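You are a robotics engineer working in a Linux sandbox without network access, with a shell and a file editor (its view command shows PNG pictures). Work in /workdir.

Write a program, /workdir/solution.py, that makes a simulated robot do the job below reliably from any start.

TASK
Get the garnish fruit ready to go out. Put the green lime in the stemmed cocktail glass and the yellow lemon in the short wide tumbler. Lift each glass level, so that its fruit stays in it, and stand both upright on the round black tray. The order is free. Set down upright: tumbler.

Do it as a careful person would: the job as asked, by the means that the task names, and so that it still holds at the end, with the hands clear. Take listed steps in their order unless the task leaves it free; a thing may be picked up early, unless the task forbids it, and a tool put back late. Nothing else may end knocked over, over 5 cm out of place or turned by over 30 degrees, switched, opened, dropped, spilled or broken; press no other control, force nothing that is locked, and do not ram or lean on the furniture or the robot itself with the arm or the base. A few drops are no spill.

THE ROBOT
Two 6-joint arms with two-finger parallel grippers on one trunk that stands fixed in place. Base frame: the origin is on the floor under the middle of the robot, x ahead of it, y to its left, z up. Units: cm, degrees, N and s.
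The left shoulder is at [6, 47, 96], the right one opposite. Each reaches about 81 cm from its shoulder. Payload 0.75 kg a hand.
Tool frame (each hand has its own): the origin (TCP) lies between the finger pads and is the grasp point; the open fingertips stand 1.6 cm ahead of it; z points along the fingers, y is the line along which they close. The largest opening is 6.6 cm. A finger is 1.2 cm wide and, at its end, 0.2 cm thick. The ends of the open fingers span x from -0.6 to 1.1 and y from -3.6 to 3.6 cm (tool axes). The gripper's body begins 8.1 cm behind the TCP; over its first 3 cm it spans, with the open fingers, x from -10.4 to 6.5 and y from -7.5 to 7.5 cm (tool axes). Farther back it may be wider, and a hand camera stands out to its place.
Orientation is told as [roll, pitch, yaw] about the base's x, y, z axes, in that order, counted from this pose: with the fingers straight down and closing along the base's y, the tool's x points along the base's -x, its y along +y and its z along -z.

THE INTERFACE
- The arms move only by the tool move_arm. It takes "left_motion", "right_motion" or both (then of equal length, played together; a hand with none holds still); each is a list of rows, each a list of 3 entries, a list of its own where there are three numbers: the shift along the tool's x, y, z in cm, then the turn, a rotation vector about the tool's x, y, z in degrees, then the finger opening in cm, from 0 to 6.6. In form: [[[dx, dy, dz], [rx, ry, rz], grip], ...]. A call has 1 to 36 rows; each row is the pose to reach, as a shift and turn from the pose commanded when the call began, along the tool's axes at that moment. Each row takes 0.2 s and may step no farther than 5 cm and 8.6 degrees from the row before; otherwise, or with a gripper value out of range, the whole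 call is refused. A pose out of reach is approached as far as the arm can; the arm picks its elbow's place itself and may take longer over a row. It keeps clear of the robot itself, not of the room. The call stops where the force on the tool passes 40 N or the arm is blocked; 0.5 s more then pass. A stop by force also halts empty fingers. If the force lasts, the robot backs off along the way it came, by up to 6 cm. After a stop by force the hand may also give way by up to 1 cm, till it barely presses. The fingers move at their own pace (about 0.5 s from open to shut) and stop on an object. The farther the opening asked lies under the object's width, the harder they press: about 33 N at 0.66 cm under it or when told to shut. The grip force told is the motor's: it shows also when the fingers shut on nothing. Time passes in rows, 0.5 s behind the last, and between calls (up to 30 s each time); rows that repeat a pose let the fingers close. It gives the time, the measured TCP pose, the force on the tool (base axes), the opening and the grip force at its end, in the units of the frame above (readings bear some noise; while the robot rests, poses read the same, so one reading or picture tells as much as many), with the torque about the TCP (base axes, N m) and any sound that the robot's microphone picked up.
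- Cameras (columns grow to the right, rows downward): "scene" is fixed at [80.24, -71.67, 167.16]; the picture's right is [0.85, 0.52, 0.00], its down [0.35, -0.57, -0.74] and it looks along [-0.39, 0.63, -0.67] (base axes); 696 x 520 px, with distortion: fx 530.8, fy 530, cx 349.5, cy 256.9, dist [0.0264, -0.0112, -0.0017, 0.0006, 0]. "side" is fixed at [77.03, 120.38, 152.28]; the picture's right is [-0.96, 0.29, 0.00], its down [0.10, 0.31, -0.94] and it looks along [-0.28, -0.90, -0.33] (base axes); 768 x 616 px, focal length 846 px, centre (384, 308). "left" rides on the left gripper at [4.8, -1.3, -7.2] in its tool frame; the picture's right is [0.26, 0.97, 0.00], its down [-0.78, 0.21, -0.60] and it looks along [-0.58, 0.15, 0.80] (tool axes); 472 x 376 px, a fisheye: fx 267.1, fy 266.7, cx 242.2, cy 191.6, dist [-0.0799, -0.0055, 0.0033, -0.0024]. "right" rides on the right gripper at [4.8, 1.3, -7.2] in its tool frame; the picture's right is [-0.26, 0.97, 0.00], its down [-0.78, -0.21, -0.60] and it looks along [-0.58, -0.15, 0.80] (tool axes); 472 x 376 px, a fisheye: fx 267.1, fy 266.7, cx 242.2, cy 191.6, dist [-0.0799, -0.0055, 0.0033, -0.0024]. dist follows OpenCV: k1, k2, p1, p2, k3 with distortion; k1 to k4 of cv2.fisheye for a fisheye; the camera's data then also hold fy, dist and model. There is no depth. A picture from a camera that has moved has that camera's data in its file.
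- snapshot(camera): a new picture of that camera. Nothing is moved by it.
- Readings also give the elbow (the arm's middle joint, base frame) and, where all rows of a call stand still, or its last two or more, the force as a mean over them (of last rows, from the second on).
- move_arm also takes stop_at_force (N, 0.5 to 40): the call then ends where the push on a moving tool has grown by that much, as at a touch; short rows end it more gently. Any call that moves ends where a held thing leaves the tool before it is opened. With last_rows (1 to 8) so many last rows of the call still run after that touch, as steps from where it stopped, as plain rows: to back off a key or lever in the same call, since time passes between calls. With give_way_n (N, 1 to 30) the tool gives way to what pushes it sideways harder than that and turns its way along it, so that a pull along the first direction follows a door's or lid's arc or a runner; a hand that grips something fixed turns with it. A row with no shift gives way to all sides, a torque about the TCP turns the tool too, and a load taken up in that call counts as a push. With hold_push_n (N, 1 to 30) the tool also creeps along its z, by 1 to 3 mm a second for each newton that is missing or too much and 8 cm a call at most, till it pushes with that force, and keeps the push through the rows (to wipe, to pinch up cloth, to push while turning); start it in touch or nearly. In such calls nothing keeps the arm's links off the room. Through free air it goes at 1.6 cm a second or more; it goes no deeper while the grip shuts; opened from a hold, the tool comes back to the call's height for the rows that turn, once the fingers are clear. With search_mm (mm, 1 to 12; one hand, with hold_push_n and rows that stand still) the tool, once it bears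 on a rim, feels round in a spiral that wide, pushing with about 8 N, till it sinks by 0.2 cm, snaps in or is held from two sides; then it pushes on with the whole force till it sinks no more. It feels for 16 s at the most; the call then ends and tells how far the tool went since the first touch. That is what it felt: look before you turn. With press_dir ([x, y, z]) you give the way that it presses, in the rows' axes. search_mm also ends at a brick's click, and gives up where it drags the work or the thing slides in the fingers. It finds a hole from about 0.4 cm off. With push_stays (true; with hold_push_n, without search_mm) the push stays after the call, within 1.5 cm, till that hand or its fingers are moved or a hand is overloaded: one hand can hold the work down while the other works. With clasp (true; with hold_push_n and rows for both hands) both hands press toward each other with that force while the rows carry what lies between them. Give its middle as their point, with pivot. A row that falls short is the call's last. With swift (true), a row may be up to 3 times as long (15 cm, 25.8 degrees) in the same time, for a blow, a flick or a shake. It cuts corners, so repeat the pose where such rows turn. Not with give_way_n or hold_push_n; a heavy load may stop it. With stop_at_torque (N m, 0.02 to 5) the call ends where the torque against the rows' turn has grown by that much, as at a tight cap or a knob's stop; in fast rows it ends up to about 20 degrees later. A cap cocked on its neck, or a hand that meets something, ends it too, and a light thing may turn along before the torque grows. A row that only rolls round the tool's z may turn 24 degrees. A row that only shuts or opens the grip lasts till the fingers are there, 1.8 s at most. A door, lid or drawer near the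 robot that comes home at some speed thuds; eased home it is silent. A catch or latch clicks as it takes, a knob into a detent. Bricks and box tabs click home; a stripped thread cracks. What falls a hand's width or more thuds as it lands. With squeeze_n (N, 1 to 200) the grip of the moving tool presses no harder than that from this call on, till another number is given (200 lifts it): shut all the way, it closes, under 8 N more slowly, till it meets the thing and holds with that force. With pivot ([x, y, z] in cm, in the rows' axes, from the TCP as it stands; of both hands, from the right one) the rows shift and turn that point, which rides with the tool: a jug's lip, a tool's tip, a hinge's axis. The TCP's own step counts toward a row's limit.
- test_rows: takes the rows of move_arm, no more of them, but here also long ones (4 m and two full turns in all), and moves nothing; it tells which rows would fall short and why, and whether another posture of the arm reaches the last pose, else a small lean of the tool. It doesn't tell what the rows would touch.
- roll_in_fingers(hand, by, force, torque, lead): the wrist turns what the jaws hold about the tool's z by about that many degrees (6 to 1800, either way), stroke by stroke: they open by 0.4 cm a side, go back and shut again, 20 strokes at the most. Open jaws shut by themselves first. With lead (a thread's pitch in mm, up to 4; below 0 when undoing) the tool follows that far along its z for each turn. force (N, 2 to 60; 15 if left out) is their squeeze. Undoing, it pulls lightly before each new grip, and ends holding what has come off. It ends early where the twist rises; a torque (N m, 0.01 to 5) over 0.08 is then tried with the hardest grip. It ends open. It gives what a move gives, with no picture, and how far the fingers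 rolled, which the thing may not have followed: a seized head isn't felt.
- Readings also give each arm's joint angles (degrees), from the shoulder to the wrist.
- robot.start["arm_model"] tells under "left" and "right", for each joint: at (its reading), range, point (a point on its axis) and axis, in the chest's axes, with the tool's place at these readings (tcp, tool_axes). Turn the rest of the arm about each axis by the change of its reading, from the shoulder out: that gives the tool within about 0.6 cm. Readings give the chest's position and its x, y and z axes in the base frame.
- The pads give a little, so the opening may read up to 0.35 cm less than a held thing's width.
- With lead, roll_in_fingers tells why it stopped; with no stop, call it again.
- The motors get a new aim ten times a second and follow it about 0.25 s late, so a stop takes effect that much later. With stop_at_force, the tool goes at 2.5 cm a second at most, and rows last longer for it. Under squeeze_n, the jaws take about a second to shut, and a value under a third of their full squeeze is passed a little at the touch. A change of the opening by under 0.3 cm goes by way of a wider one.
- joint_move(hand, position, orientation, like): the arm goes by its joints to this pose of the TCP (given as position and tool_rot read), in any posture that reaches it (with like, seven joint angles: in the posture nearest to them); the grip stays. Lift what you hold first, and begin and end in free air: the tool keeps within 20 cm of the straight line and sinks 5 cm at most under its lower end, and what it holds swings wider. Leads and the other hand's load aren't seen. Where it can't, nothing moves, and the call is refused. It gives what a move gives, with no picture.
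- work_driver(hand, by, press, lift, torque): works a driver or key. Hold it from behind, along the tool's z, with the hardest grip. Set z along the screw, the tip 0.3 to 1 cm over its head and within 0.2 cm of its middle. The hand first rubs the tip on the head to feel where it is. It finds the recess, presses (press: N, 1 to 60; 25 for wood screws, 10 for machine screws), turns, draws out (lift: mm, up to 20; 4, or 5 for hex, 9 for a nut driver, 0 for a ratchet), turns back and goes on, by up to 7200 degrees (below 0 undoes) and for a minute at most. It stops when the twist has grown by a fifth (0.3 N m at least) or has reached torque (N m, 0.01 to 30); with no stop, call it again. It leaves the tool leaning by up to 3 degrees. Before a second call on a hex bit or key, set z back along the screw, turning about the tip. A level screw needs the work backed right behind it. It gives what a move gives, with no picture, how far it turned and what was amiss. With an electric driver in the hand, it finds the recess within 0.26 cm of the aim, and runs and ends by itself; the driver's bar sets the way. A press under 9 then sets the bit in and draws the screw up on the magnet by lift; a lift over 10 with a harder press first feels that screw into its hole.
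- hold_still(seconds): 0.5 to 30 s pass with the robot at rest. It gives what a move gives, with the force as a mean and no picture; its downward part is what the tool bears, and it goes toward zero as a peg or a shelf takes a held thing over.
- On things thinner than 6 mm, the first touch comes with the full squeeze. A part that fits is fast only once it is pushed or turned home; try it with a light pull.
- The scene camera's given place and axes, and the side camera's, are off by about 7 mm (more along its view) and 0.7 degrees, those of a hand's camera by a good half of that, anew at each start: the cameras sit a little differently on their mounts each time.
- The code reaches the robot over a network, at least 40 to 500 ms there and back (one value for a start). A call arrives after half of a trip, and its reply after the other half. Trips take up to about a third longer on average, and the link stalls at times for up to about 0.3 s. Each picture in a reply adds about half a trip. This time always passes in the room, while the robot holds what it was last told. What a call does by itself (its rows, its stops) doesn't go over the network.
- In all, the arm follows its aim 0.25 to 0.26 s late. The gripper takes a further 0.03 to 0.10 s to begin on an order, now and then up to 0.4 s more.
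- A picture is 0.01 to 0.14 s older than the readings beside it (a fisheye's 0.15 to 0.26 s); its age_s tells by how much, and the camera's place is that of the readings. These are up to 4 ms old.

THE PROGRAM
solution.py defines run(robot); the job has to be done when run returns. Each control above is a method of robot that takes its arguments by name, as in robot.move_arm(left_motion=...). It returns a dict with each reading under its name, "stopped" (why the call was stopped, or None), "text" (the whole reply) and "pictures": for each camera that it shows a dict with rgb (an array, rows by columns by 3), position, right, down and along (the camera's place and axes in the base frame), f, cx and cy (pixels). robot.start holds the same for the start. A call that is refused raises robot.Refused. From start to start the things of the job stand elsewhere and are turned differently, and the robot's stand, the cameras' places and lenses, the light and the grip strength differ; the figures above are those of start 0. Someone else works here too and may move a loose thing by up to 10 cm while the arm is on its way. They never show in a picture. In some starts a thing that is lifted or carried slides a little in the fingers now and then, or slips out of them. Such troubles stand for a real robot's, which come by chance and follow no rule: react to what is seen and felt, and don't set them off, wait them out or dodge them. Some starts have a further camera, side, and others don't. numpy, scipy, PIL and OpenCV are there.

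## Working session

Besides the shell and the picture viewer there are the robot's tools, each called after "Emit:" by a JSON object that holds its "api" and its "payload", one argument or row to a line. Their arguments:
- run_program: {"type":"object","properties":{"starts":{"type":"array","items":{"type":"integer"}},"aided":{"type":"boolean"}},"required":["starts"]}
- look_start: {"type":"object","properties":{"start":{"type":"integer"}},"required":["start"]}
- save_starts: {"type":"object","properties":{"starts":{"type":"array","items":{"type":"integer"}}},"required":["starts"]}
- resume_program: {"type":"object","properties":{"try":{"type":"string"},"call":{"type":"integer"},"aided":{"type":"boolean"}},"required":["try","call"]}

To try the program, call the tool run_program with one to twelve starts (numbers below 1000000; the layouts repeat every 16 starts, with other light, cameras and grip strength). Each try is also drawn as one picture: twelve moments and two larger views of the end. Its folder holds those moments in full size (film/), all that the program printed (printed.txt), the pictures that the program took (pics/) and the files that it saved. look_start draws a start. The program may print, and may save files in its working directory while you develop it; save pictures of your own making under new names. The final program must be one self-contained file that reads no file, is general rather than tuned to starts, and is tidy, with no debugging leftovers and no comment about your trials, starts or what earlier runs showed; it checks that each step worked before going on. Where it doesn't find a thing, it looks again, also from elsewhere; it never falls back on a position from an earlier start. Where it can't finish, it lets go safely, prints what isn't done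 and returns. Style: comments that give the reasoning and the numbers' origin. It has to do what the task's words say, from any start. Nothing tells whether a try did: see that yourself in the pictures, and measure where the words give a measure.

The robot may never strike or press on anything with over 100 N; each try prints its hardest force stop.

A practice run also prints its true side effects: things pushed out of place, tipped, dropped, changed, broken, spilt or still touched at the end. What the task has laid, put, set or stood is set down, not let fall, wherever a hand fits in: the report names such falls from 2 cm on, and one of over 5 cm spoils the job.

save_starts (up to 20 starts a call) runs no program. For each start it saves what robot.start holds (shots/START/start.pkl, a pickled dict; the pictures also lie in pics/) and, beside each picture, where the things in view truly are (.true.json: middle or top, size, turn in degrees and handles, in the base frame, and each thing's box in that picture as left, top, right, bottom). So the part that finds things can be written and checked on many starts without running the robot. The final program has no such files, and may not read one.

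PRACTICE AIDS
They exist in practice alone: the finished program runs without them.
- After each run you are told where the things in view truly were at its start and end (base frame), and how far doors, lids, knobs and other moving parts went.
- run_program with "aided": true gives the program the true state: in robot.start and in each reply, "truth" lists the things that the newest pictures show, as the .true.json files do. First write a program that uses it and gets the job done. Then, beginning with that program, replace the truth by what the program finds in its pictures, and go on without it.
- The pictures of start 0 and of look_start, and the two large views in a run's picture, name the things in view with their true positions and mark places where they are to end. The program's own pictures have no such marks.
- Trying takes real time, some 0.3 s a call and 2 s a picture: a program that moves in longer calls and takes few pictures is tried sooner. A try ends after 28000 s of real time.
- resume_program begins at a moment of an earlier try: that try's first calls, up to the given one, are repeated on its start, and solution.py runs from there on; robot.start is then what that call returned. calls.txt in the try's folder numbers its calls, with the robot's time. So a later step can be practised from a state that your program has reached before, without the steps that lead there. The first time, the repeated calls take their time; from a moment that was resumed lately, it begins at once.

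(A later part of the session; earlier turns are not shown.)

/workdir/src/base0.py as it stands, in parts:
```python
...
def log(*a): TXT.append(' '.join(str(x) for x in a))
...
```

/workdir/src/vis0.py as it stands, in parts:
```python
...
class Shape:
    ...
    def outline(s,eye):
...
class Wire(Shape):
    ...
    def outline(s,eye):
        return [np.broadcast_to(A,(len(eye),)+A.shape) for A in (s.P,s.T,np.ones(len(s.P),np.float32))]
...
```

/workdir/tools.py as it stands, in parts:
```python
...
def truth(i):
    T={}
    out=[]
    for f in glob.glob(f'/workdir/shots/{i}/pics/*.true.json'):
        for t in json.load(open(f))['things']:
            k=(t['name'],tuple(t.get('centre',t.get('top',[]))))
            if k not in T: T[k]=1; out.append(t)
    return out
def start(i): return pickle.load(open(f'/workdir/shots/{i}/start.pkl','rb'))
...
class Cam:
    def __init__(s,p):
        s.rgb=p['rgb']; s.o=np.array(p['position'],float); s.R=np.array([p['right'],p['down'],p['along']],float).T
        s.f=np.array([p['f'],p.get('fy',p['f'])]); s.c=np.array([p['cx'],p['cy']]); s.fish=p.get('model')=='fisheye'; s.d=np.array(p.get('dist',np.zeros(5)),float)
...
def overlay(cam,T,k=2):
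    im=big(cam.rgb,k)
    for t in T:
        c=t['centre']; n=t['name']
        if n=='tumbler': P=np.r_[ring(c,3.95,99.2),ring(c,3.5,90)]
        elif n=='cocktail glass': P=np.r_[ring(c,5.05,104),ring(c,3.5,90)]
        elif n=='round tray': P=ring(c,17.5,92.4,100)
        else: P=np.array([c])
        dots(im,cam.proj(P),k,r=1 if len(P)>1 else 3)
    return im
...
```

```bash
cd /workdir; cat > src/p1_head.py <<'E'
"""Put the lime in the cocktail glass and the lemon in the tumbler, and stand both on the tray.

The hands first calibrate their cameras on their own fingers and on the tray.  After that the
work is a loop: look where things are, do the next step that is missing, look again.  A step
that meets something unexpected (a thing moved, slid or slipped out) backs off safely, and the
loop takes the work up again from what it then sees.

Both glasses are wider than the gripper opens, so the cocktail glass is carried by its stem and
the tumbler by its wall.  The lemon is longer than the tumbler is wide, so it goes in end first.

Lengths are in cm and angles in degrees, in the base frame unless said otherwise.
"""
from collections import namedtuple
from itertools import product

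import cv2
import numpy as np
from scipy.ndimage import gaussian_filter1d, maximum_filter
from scipy.optimize import least_squares
from scipy.spatial.transform import Rotation

# ---------------------------------------------------------------------------- geometry

UP = np.array([0.0, 0.0, 1.0])
FINGERS_DOWN = np.diag([-1.0, 1.0, -1.0])  # the tool's axes at roll = pitch = yaw = 0

# Measures of the bar and the tray.
COUNTER = 90.0
TRAY_RADIUS, TRAY_BOTTOM_RADIUS, TRAY_HEIGHT, TRAY_FLOOR = 17.5, 16.3, 2.4, 0.5


def turn(rotation_vector):
    return Rotation.from_rotvec(np.array(rotation_vector, float), degrees=True).as_matrix()


def turn_of(matrix):
    return Rotation.from_matrix(matrix).as_rotvec(degrees=True)


def wrap(angle):
    return (angle + 180.0) % 360.0 - 180.0


def heading(vector):
    return np.degrees(np.arctan2(vector[1], vector[0]))


def direction(yaw, rise=0.0):
    yaw, rise = np.radians(yaw), np.radians(rise)
    return np.array([np.cos(yaw) * np.cos(rise), np.sin(yaw) * np.cos(rise), np.sin(rise)])


def apart(a, b):
    """Distance as seen from above."""
    return np.linalg.norm((np.asarray(a) - b)[..., :2], axis=-1)


def at_height(point, z):
    return np.array([point[0], point[1], z])


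def tool_axes(yaw, tilt, roll=0.0):
    """Fingers tilted from straight down towards the heading yaw, then rolled about themselves."""
    return turn(yaw * UP) @ turn([0, -tilt, 0]) @ FINGERS_DOWN @ turn(roll * UP)


def grid(middle, radius, step):
    """A level square of points round middle, as an array of rows by columns by 3."""
    ticks = np.arange(-radius, radius + step / 2, step)
    return middle + np.stack(np.meshgrid(ticks, ticks, [0.0], indexing="ij"), -1)[:, :, 0]


def circle(radius, z, count):
    angles = np.arange(count) * 2 * np.pi / count
    return np.c_[radius * np.cos(angles), radius * np.sin(angles), np.full(count, z)]


class Setback(Exception):
    """A step did not go as expected; the work goes on from a fresh look."""


E
cat > src/p2_vision.py <<'E'
# ---------------------------------------------------------------------------- pictures


def sample(image, u, v):
    return cv2.remap(image, u.astype(np.float32), v.astype(np.float32), cv2.INTER_LINEAR)


def blurred(image, sigma):
    return cv2.GaussianBlur(image, (0, 0), sigma)


class Picture:
    """A picture with its camera's model."""

    def __init__(self, data):
        self.rgb = np.asarray(data["rgb"], np.float32)
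        self.eye = np.array(data["position"], float)
        self.axes = np.array([data["right"], data["down"], data["along"]], float).T
        self.pivot = self.eye  # the point about which the camera's aim is uncertain
        self.fx, self.fy = float(data["f"]), float(data.get("fy", data["f"]))
        self.cx, self.cy = float(data["cx"]) - 0.5, float(data["cy"]) - 0.5  # to pixel middles
        self.fisheye = data.get("model") == "fisheye"
        self.dist = [float(k) for k in data.get("dist", [0] * 5)]
        self.free = np.zeros(self.rgb.shape[:2], np.float32)  # 1 where the room can be seen
        self.free[3:-3, 3:-3] = 1
        if self.fisheye:  # the lens's image circle ends just short of one focal length out
            v, u = np.indices(self.free.shape)
            self.free[np.hypot(u - self.cx, v - self.cy) > 0.95 * self.fx] = 0
        self._colours = None
        self._edges = {}

    def pixels(self, points):
        """Columns and rows of points that are given in the camera's own axes."""
        x, y, z = np.moveaxis(points, -1, 0)
        k = self.dist
        if self.fisheye:
            r = np.sqrt(x * x + y * y) + 1e-6
            angle = np.minimum(np.arctan2(r, z), 1.4)
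            a2 = angle * angle
            scale = angle * (1 + a2 * (k[0] + a2 * (k[1] + a2 * (k[2] + a2 * k[3])))) / r
            u, v = x * scale, y * scale
        else:
            x, y = x / np.maximum(z, 1), y / np.maximum(z, 1)
            r2 = np.minimum(x * x + y * y, 2)
            scale = 1 + r2 * (k[0] + r2 * (k[1] + r2 * k[4]))
            u = x * scale + 2 * k[2] * x * y + k[3] * (r2 + 2 * x * x)
            v = y * scale + 2 * k[3] * x * y + k[2] * (r2 + 2 * y * y)
        return u * self.fx + self.cx, v * self.fy + self.cy

    def project(self, points):
        return np.stack(self.pixels((points - self.eye) @ self.axes), -1)

    def rays(self, pixels):
        """Unit rays through the pixels, in the camera's own axes."""
        lens = np.array([[self.fx, 0, self.cx], [0, self.fy, self.cy], [0, 0, 1]])
        undistort = cv2.fisheye.undistortPoints if self.fisheye else cv2.undistortPoints
        flat = undistort(np.array(pixels, float).reshape(-1, 1, 2), lens, np.array(self.dist))
        rays = np.c_[flat.reshape(-1, 2), np.ones(len(flat))]
        return rays / np.linalg.norm(rays, axis=1, keepdims=True)

    def turned(self, rotation_vectors):
        """The camera's place and axes after a turn (or each of many) about the pivot."""
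        turns = turn(rotation_vectors)
        return self.pivot + turns @ (self.eye - self.pivot), turns @ self.axes

    def hide(self, corners):
        """Leave out what the convex body with these corners covers."""
        points = (corners[:, None] + corners).reshape(-1, 3) / 2  # midpoints too: edges bend
        hull = cv2.convexHull(self.project(points).round().astype(np.int32))
        cv2.fillConvexPoly(self.free, hull, 0)
        cv2.polylines(self.free, [hull], True, 0, thickness=8)

    def colours(self):
        """The colours relative to the white counter, which takes out the light's cast."""
        if self._colours is None:
            smooth = blurred(self.rgb, 0.8)
            seen = smooth[self.free > 0]
            whiteness = seen.min(axis=1)
            low, high = np.percentile(whiteness, [75, 92])
            self._colours = smooth / np.median(seen[(whiteness >= low) & (whiteness <= high)], 0)
        return self._colours

    def coloured(self):
        """Where the picture is strongly yellow or green: peel reflects next to no blue."""
        _, green, blue = np.moveaxis(self.colours(), -1, 0)
        return (green - blue > 0.38 * green + 0.025) & (self.free > 0)

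    def edges(self, blur):
        """Per pixel: the doubled edge direction (cos, sin) and whether the pixel counts.

        The gradient is divided by its neighbourhood's strength, so that the faint edges of
        clear glass weigh as much as strong ones as long as they stand out of the grain.
        """
        if not self._edges:
            usable = self.free * (blurred(self.coloured().astype(np.float32), 2.0) < 0.05)
            grey = blurred(np.log(self.rgb.mean(axis=2) + 12), 1.1 if self.fisheye else 0.9)
            gx, gy = cv2.Scharr(grey, -1, 1, 0) / 32, cv2.Scharr(grey, -1, 0, 1) / 32
            energy = gx * gx + gy * gy
            counter = (grey > np.percentile(grey[usable > 0], 90) - 0.5) & (usable > 0)
            grain = max(float(np.percentile(energy[counter], 40)), 1e-6)
            scale = usable / (blurred(energy, 2.5) + 6 * grain)
            self._edges[0] = np.dstack([(gy * gy - gx * gx) * scale, -2 * gx * gy * scale, usable])
        if blur not in self._edges:
            self._edges[blur] = blurred(self._edges[0], blur)
        return self._edges[blur]


# ---------------------------------------------------------------------------- the tray


def tray_contrast(picture, eyes, axes):
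    """How well a dark disc on a bright ground fits, for eyes given from the tray's middle."""
    image = np.dstack([np.minimum(picture.colours().mean(axis=2), 0.7), picture.free])
    inside, outside = (
        sample(image, *picture.pixels((circle(radius, TRAY_HEIGHT, 48) - eyes[:, None]) @ axes))
        for radius in (TRAY_RADIUS - 1.5, TRAY_RADIUS + 2.5))
    seen = inside[..., 1] * outside[..., 1]
    return ((outside[..., 0] - inside[..., 0]) * seen).sum(1) / (0.3 + 0.7 * seen).sum(1)


def tray_edge(picture, eye, axes, reach):
    """Rays to the tray's edge: the steepest dark-to-bright step within reach px of its rim."""
    rim, beyond = (np.stack(picture.pixels((circle(radius, TRAY_HEIGHT, 120) - eye) @ axes), -1)
                   for radius in (TRAY_RADIUS, TRAY_RADIUS + 1))
    outward = (beyond - rim) / np.linalg.norm(beyond - rim, axis=1, keepdims=True)
    lines = rim[:, None] + outward[:, None] * np.arange(-reach, reach, 0.25)[:, None]
    u, v = np.moveaxis(lines, -1, 0)
    brightness = sample(picture.colours().mean(axis=2), u, v)
    slope = gaussian_filter1d(brightness, 2, axis=1, order=1) * (brightness < 0.7)
    good = (sample(picture.free, u, v).min(axis=1) > 0.5) & (slope.max(axis=1) > 0.01)
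    if good.sum() < 20:
        raise Setback("the tray's edge is not to be seen")
    return picture.rays(lines[good, slope.argmax(axis=1)[good]])


def tray_misfit(picture, rays, eye, axes):
    """By about how many px the rays pass the tray's outline, which is its rim or its bottom."""
    rays = rays @ axes.T
    gaps = []
    for radius, z in ((TRAY_RADIUS, TRAY_HEIGHT - 0.1), (TRAY_BOTTOM_RADIUS, 0.0)):
        depth = (z - eye[2]) / np.minimum(rays[:, 2], -0.05)
        gaps.append((apart(eye + depth[:, None] * rays, 0) - radius) * picture.fx / depth)
    return np.minimum(*gaps)


def find_tray(picture, near, radius):
    """The middle of the tray's underside, from a camera whose aim is known."""
    places = grid(near, radius, 1.0).reshape(-1, 3)
    contrast = tray_contrast(picture, picture.eye - places, picture.axes)
    if contrast.max() < 0.2:  # a whole tray gives about twice that
        raise Setback("the tray is not to be seen")
    middle = places[contrast.argmax()]
    for reach in (12, 6):
        rays = tray_edge(picture, picture.eye - middle, picture.axes, reach)
        middle[:2] = least_squares(
            lambda xy: tray_misfit(picture, rays, picture.eye - [*xy, COUNTER], picture.axes),
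            middle[:2], loss="cauchy").x
    return middle


def trace_tray(picture, middle):
    """Rays to the edge of a tray whose place is known, from a camera whose aim is not."""
    turns = np.array(list(product(np.arange(-12, 12.1, 1.5), repeat=3)))
    eyes, axes = picture.turned(turns)
    contrast = tray_contrast(picture, eyes - middle, axes) - 2e-4 * (turns ** 2).sum(axis=1)
    if contrast.max() < 0.2:
        raise Setback("the tray is not where it was")
    error = np.r_[turns[contrast.argmax()], 0, 0, 0]

    def camera(error):
        eye, axes = picture.turned(error[:3])
        return eye + error[3:] - middle, axes

    for reach in (16, 8):
        rays = tray_edge(picture, *camera(error), reach)
        error = least_squares(
            lambda e: np.r_[tray_misfit(picture, rays, *camera(e)), e / [4, 4, 4, 2, 2, 0.5]],
            error, loss="soft_l1").x
    return rays[np.abs(tray_misfit(picture, rays, *camera(error))) < 2.5]


# ---------------------------------------------------------------------------- the glasses


class Glass:
    """A clear glass, found by matching its outline to the edge directions in a picture.

    rings: (radius, height, weight) of the circles that show.
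    walls: ((radius, height), (radius, height), weight) of the stretches whose sides show.
    solid: (radius, bottom, top) of cylinders that enclose it.
    seat: the height of its fruit's middle when the fruit lies in it.
    """

    def __init__(self, name, rings, walls, solid, seat):
        self.name, self.solid, self.seat = name, solid, seat
        self.radius, _, self.height = solid[-1]
        points, spans, weights = [], [], []
        for radius, z, weight in rings:
            ring = circle(radius, z, int(radius * 12))
            points += list(ring)
            spans += list(np.cross(UP, ring) * 2 * np.pi / len(ring))
            weights += [weight] * len(ring)
        self._rings = [np.array(a, np.float32) for a in (points, spans, weights)]
        pieces = []
        for low, high, weight in walls:
            count = int(np.ceil(np.linalg.norm(np.subtract(high, low)) / 0.6))
            span = np.subtract(high, low) / count
            pieces += [(*(low + (k + 0.5) * span), *span, weight, side)
                       for k in range(count) for side in (-1, 1)]
        self._walls = np.array(pieces, np.float32).T

    def _strokes(self, picture, eyes, axes):
        """The outline as short strokes (u, v, du, dv, weight), for eyes given from the foot."""
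        eyes, axes = eyes.astype(np.float32), axes.astype(np.float32)
        r, z, dr, dz, weight, side = self._walls
        # A wall shows where the line of sight grazes it.
        graze = (r - dr / dz * (z - eyes[:, 2:])) / (np.hypot(eyes[:, :1], eyes[:, 1:2]) + 1e-6)
        angle = np.arctan2(eyes[:, 1:2], eyes[:, :1]) + side * np.arccos(np.clip(graze, -1, 1))
        cos, sin, one = np.cos(angle), np.sin(angle), np.ones_like(angle)
        walls = (np.stack([r * cos, r * sin, z * one], -1),
                 np.stack([dr * cos, dr * sin, dz * one], -1), weight * (np.abs(graze) < 1))
        points, spans, weights = (
            np.concatenate([np.broadcast_to(ring, (len(eyes),) + ring.shape), wall], axis=1)
            for ring, wall in zip(self._rings, walls))
        points = (points - eyes[:, None]) @ axes
        u, v = picture.pixels(points)
        u2, v2 = picture.pixels(points + 0.1 * spans @ axes)
        return u, v, 10 * (u2 - u), 10 * (v2 - v), weights

    @staticmethod
    def _agreement(edges, du, dv):
        """Positive where an edge runs along the stroke, negative where one crosses it."""
        square = du * du + dv * dv + 1e-9
        cos, sin = (du * du - dv * dv) / square, 2 * du * dv / square
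        return (edges[..., 0] * cos + edges[..., 1] * sin
                - 0.6 * np.abs(edges[..., 1] * cos - edges[..., 0] * sin))

    def _match(self, picture, eyes, axes, blur):
        """The share of the outline that lies on fitting edges; hidden parts count in part."""
        u, v, du, dv, weights = self._strokes(picture, eyes, axes)
        edges = sample(picture.edges(blur), u, v)
        weights = weights * np.minimum(np.hypot(du, dv), 12)
        found = (weights * np.tanh(1.5 * self._agreement(edges, du, dv))).sum(axis=1)
        return found / ((weights * (0.4 + 0.6 * edges[..., 2])).sum(axis=1) + 1e-6)

    def matches(self, picture, places):
        """The match for the glass standing at each of a grid of places."""
        flat = places.reshape(-1, 3)
        blur = 2.0 if picture.fisheye else 1.0
        parts = np.array_split(flat, 1 + len(flat) // 500)
        return np.concatenate([self._match(picture, picture.eye - part, picture.axes, blur)
                               for part in parts]).reshape(places.shape[:2])

    def _refine(self, picture, foot):
        """Draw the outline onto the nearest edges; gives the match and the foot's place."""
        # Free on the counter; the height and the camera's aim are as good as the calibration.
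        spread = np.array([3, 3, 0.4, 0.7, 0.7, 0.7])
        state, nudge = np.zeros(6), 0.02
        for reach in (4, 3, 3, 2, 2, 1.5, 1.5):
            states = (state + np.r_[np.zeros((1, 6)), nudge * np.eye(6)]) * spread
            eyes, axes = picture.turned(states[:, 3:])
            us, vs, *rest = self._strokes(picture, eyes - foot - states[:, :3], axes)
            u, v, du, dv, weights = (a[0, :, None] for a in (us, vs, *rest))
            length = np.hypot(du, dv) + 1e-6
            nu, nv = -dv / length, du / length
            across = np.linspace(-2.5, 2.5, 21) * reach
            edges = sum(sample(picture.edges(0.8), u + t * du + nu * across,
                               v + t * dv + nv * across) for t in (-0.33, 0, 0.33)) / 3
            pull = np.maximum(self._agreement(edges, du, dv), 0) ** 2
            pull = pull * np.exp(-0.5 * (across / reach) ** 2)
            total = pull.sum(axis=1) + 1e-9
            trust = (weights * length)[:, 0] * total / (total + 1) / (10 * reach ** 2)
            slopes = ((us[1:] - us[0]) * nu.T + (vs[1:] - vs[0]) * nv.T) / nudge
            state += np.linalg.solve(np.eye(6) + (slopes * trust) @ slopes.T,
                                     slopes @ (trust * (pull @ across) / total) - state)
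        eye, axes = picture.turned(state[3:] * spread[3:])
        foot = foot + state[:3] * spread[:3]
        match = self._match(picture, (eye - foot)[None], axes, 1.2)[0]
        return match - 0.005 * state[2:] @ state[2:], foot

    def locate(self, picture, near, radius):
        """The best match within radius of near, and the foot's place there."""
        places = grid(near, radius, 0.3)
        matches = self.matches(picture, places)
        peaks = matches == maximum_filter(matches, 3)
        best = places[peaks][np.argsort(-matches[peaks])[:8]]
        return max((self._refine(picture, foot) for foot in best), key=lambda fit: fit[0])


# The profiles are measured on side views of the two glasses.
TUMBLER = Glass(
    "tumbler",
    rings=[(3.87, 9.2, 1.0), (3.5, 0.05, 0.6), (3.3, 1.3, 0.8)],  # rim, bottom, inner floor
    walls=[((3.5, 0), (3.95, 9.2), 1.0), ((3.32, 1.3), (3.72, 9.2), 0.5)],  # outside, inside
    solid=[(4.0, 0.0, 9.2)], seat=5.4)
COCKTAIL_GLASS = Glass(
    "cocktail glass",
    rings=[(5.05, 13.9, 1.5), (3.55, 0.1, 0.7)],  # rim, foot
    walls=[((0.4, 1.6), (0.4, 7.4), 0.5), ((1.2, 8), (2.6, 9), 1.0), ((2.6, 9), (3.6, 10), 1.0),
           ((3.6, 10), (4.4, 11), 1.0), ((4.4, 11), (4.85, 12), 1.0),
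           ((4.85, 12), (5.1, 13.2), 1.0)],  # stem, bowl
    solid=[(3.6, 0.0, 0.8), (0.6, 0.0, 8.5), (3.6, 8.5, 10.0), (5.15, 10.0, 14.0)], seat=11.8)


# ---------------------------------------------------------------------------- the fruit

Sighting = namedtuple("Sighting", "middle axis misfit")


class Fruit:
    """A citrus fruit, found by its colour and fitted as an ellipsoid.

    hues: the range of red over green in its peel, relative to the counter's white.
    """

    def __init__(self, name, half_length, radius, hues):
        self.name, self.half_length, self.radius, self.hues = name, half_length, radius, hues

    def outlines(self, picture):
        """For each patch of the fruit's colour, the rays along its unhidden border."""
        colours = picture.colours()
        hue = colours[..., 0] / (colours[..., 1] + 1e-3)
        low, high = self.hues
        mask = (picture.coloured() & (hue > low - 0.1) & (hue < high + 0.15)).astype(np.uint8)
        # Closing joins what a glass's rim or a highlight cuts apart.
        mask = cv2.morphologyEx(mask, cv2.MORPH_OPEN, np.ones((3, 3), np.uint8))
        mask = cv2.morphologyEx(mask, cv2.MORPH_CLOSE, np.ones((5, 5), np.uint8))
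        unhidden = cv2.erode(picture.free, np.ones((5, 5), np.uint8))
        outlines = []
        for contour in cv2.findContours(mask, cv2.RETR_EXTERNAL, cv2.CHAIN_APPROX_NONE)[0]:
            border = contour[:, 0]
            border = border[unhidden[border[:, 1], border[:, 0]] > 0]
            if cv2.contourArea(contour) < 100 or len(border) < 0.4 * len(contour):
                continue
            patch = cv2.drawContours(np.zeros_like(mask), [contour], 0, 1, -1) > 0
            if low < np.median(hue[patch]) < high:
                outlines.append(picture.rays(border[::1 + len(border) // 100]) @ picture.axes.T)
        return outlines

    def fit(self, picture, rays, middle, spread, axis, swing):
        """Fit the ellipsoid to an outline.

        middle is expected within spread (x, y, z) and the long axis within swing (sideways,
        upwards) of axis.  The misfit is the outline's mean distance, as a share of the radius.
        """
        sideways = direction(heading(axis) + 90)
        upwards = np.cross(axis, sideways)

        def swung(state):
            return turn(state[3] * upwards - state[4] * sideways) @ axis

        def gaps(state):
            along = swung(state)
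            squash = np.eye(3) - (1 - self.radius / self.half_length) * np.outer(along, along)
            lines = rays @ squash
            passing = np.cross(squash @ (picture.eye - middle - state[:3]), lines)
            return np.linalg.norm(passing, axis=1) / np.linalg.norm(lines, axis=1) - self.radius

        def errors(state):
            # The peel is within 0.1 cm of an ellipsoid; its tip and hidden parts are outliers.
            gap = gaps(state) / 0.1
            robust = np.sign(gap) * np.sqrt(np.log1p(gap * gap) * 25 / len(gap))
            return np.r_[robust, state / [*spread, *swing]]

        starts = (-60, 0, 60) if swing[0] > 90 else (0,)
        best = min((least_squares(errors, [0.01, 0, 0, yaw, 0], x_scale=[1, 1, 1, 20, 20],
                                  method="lm") for yaw in starts), key=lambda fit: fit.cost).x
        return Sighting(middle + best[:3], swung(best), np.abs(gaps(best)).mean() / self.radius)

    def lying(self, picture):
        """Sightings of the fruit lying on the counter or the tray, the best first."""
        sightings = []
        for rays in self.outlines(picture):
            sight = rays.mean(axis=0)
            if sight[2] < -0.2:
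                middle = picture.eye + sight * (COUNTER + self.radius - picture.eye[2]) / sight[2]
                seen = self.fit(picture, rays, middle, (10, 10, 0.4), direction(0), (1000, 3))
                if seen.misfit < 0.1 and abs(seen.middle[2] - middle[2]) < 1.5:
                    sightings.append(seen)
        return sorted(sightings, key=lambda seen: seen.misfit)

    def around(self, picture, middle, axis, swing):
        """The sighting of the fruit about where it is expected, at any height; else None."""
        sight = (middle - picture.eye) / np.linalg.norm(middle - picture.eye)
        width = 1.5 * self.half_length / np.linalg.norm(middle - picture.eye)
        outlines = [rays for rays in self.outlines(picture)
                    if np.linalg.norm(rays.mean(axis=0) - sight) < width]
        if not outlines:
            return None
        rays = max(outlines, key=lambda rays: rays.var(axis=0).sum())
        seen = self.fit(picture, rays, middle, (3, 3, 3), axis, (swing, swing))
        return seen if seen.misfit < 0.15 else None


# The half lengths leave out the pointed tips.
LEMON = Fruit("lemon", half_length=3.85, radius=2.87, hues=(0.97, 1.5))
LIME = Fruit("lime", half_length=2.75, radius=2.35, hues=(0.4, 0.9))


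E
cat > t6.py <<'E'
from tools import *
import sys,time,os
exec(open('src/p1_head.py').read()+open('src/p2_vision.py').read())
np.set_printoptions(suppress=True,precision=2)
for i in sorted(int(x) for x in os.listdir('shots')):
    s=start(i); TT={t['name']:t for t in truth(i)}; T={n:np.array(t['centre']) for n,t in TT.items()}; v=Picture(s['pictures']['scene']); out=[]
    t0=time.time()
    tr=find_tray(v,np.array([50,0,90.]),30); d=tr-T['round tray']; d[2]=0; v.eye=v.eye-d
    out.append('%4.1f %4.1f c%.2f'%(*d[:2],tray_contrast(v,(v.eye-tr+d)[None],v.axes)[0]))
    for g in (COCKTAIL_GLASS,TUMBLER):
        P=grid(np.array([50,0,90.]),62,.5); P=P[(P[:,0,0]>20)&(P[:,0,0]<82)]; S=g.matches(v,P); far=apart(P,T[g.name])>3.5
        c=P.reshape(-1,3)[S.argmax()]
        out.append('%4.1f %4.1f %.2f/%.2f'%(*(c-T[g.name])[:2],S[~far].max(),S[far].max()))
    for f in (LIME,LEMON):
        S=f.lying(v); u=v.project(T[f.name]).astype(int); col=np.median(v.colours()[u[1]-6:u[1]+7,u[0]-6:u[0]+7].reshape(-1,3),0)
        out.append(('%4.1f %4.1f %4.1f %3.0f '%(*(S[0].middle-T[f.name]),wrap(2*(heading(S[0].axis)-TT[f.name]['yaw']))/2) if S else 'none ')+' '.join('%.3f'%x.misfit for x in S)+' h%.2f b%.2f'%(col[0]/col[1],col[2]/col[1]))
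    print('%3d'%i,' | '.join(out),'%.1fs'%(time.time()-t0))
E
python3 t6.py
```

```text
  0  0.2  0.5 c0.42 | -0.2 -0.4 0.70/0.26 |  0.3  0.1 0.43/0.29 | -0.2  0.0 -0.3   3 0.048 h0.82 b0.37 | -0.2  0.0 -0.1 -21 0.028 0.099 h1.11 b0.29 0.8s
  1 -0.5 -1.2 c0.45 | -0.4 -0.3 0.60/0.21 |  0.4  0.0 0.57/0.38 | -0.5 -0.6 -0.1  17 0.078 h0.82 b0.44 | -0.1  0.2 -0.2   2 0.028 h1.11 b0.37 0.7s
  2  1.6 -0.1 c0.34 | -1.1  0.4 0.69/0.38 | -1.0  0.0 0.34/0.22 | -1.3  0.7 -0.1 -35 0.078 h0.82 b0.46 | -0.9  0.0 -0.2   5 0.056 h1.13 b0.25 0.7s
  3  0.7  0.6 c0.48 | -0.6 -0.5 0.67/0.26 |  0.5  0.1 0.29/0.17 | -0.5 -0.3 -0.3 -29 0.049 h0.75 b0.48 |  0.8  0.4 -0.2 -15 0.074 h1.22 b0.17 0.6s
  4 -0.2  1.6 c0.39 | -0.2 -0.2 0.61/0.22 | -0.1 -0.2 0.44/0.14 | none  h0.82 b0.34 |  0.0 -0.6 -0.2 -11 0.028 h1.09 b0.38 0.7s
  5 -0.6  0.9 c0.41 |  0.0 -0.6 0.67/0.28 | -0.2  0.4 0.44/0.28 | -0.1 -0.4 -0.2 -12 0.048 h0.77 b0.38 | -0.2  0.7 -0.0   4 0.035 0.080 h1.14 b0.26 0.6s
  6  1.3  2.3 c0.47 | -0.1 -0.1 0.57/0.37 | -0.2  0.0 0.55/0.49 | none  h0.81 b0.40 | -0.3 -0.3 -0.1   2 0.026 h1.12 b0.35 0.7s
  7  1.2 -1.7 c0.46 | -0.3  0.5 0.68/0.20 | -0.4 -0.3 0.41/0.28 | -0.3  0.8 -0.2  -5 0.038 h0.86 b0.36 |  0.3 -0.5 -0.2  20 0.058 h1.14 b0.24 0.6s
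  8  0.8 -0.6 c0.38 | -0.6  0.3 0.67/0.26 | -0.4  1.0 0.41/0.29 | -0.8  0.5 -0.2 -11 0.044 h0.83 b0.43 | -0.3  0.9 -0.2  31 0.055 0.075 h1.17 b0.20 0.7s
  9  1.2 -0.1 c0.41 |  0.0  0.5 0.68/0.20 |  0.3  2.4 0.40/0.21 | -0.5  0.9 -0.2   3 0.052 h0.75 b0.42 |  0.4  2.6 -0.0   1 0.042 0.081 h1.15 b0.20 0.6s
 10  0.2  0.9 c0.46 |  0.2 -0.4 0.64/0.24 |  0.0  0.3 0.73/0.22 | -0.2 -0.2 -0.1 -21 0.082 h0.80 b0.35 | -0.2  0.6 -0.3   4 0.022 h1.11 b0.34 0.6s
 11 -1.5 -0.3 c0.40 |  0.2  0.1 0.74/0.30 |  0.0 -0.3 0.64/0.20 | -0.0 -0.2 -0.3  -5 0.044 h0.81 b0.32 |  0.2 -0.3 -0.3   4 0.045 h1.05 b0.34 0.7s
 12  0.6 -1.9 c0.41 |  0.0  0.2 0.70/0.22 | -0.2  0.2 0.38/0.30 | -0.1  0.6 -0.2   3 0.042 h0.82 b0.37 |  0.2  0.0 -0.2   5 0.043 h1.15 b0.28 0.7s
 13 -0.5  0.4 c0.47 | -0.3 -0.3 0.63/0.19 | -0.1  0.3 0.39/0.36 |  0.2  0.3 -0.1 -32 0.078 h0.83 b0.32 | 20.6 82.8  0.1  33 0.065 0.098 h1.18 b0.20 0.6s
 14 -1.0  0.4 c0.39 |  0.0 -0.3 0.68/0.24 | -10.6 40.7 0.32/0.36 | -0.5 -0.4 -0.4   4 0.050 h0.75 b0.36 | -0.4 -0.0 -0.2 -12 0.025 h1.11 b0.33 0.7s
 15 -0.1 -0.0 c0.39 |  0.3  0.1 0.69/0.36 |  0.2 -0.4 0.42/0.24 | -0.4  0.0 -0.2  14 0.072 h0.76 b0.36 |  0.3  0.3 -0.2   4 0.039 h1.11 b0.30 0.7s
```

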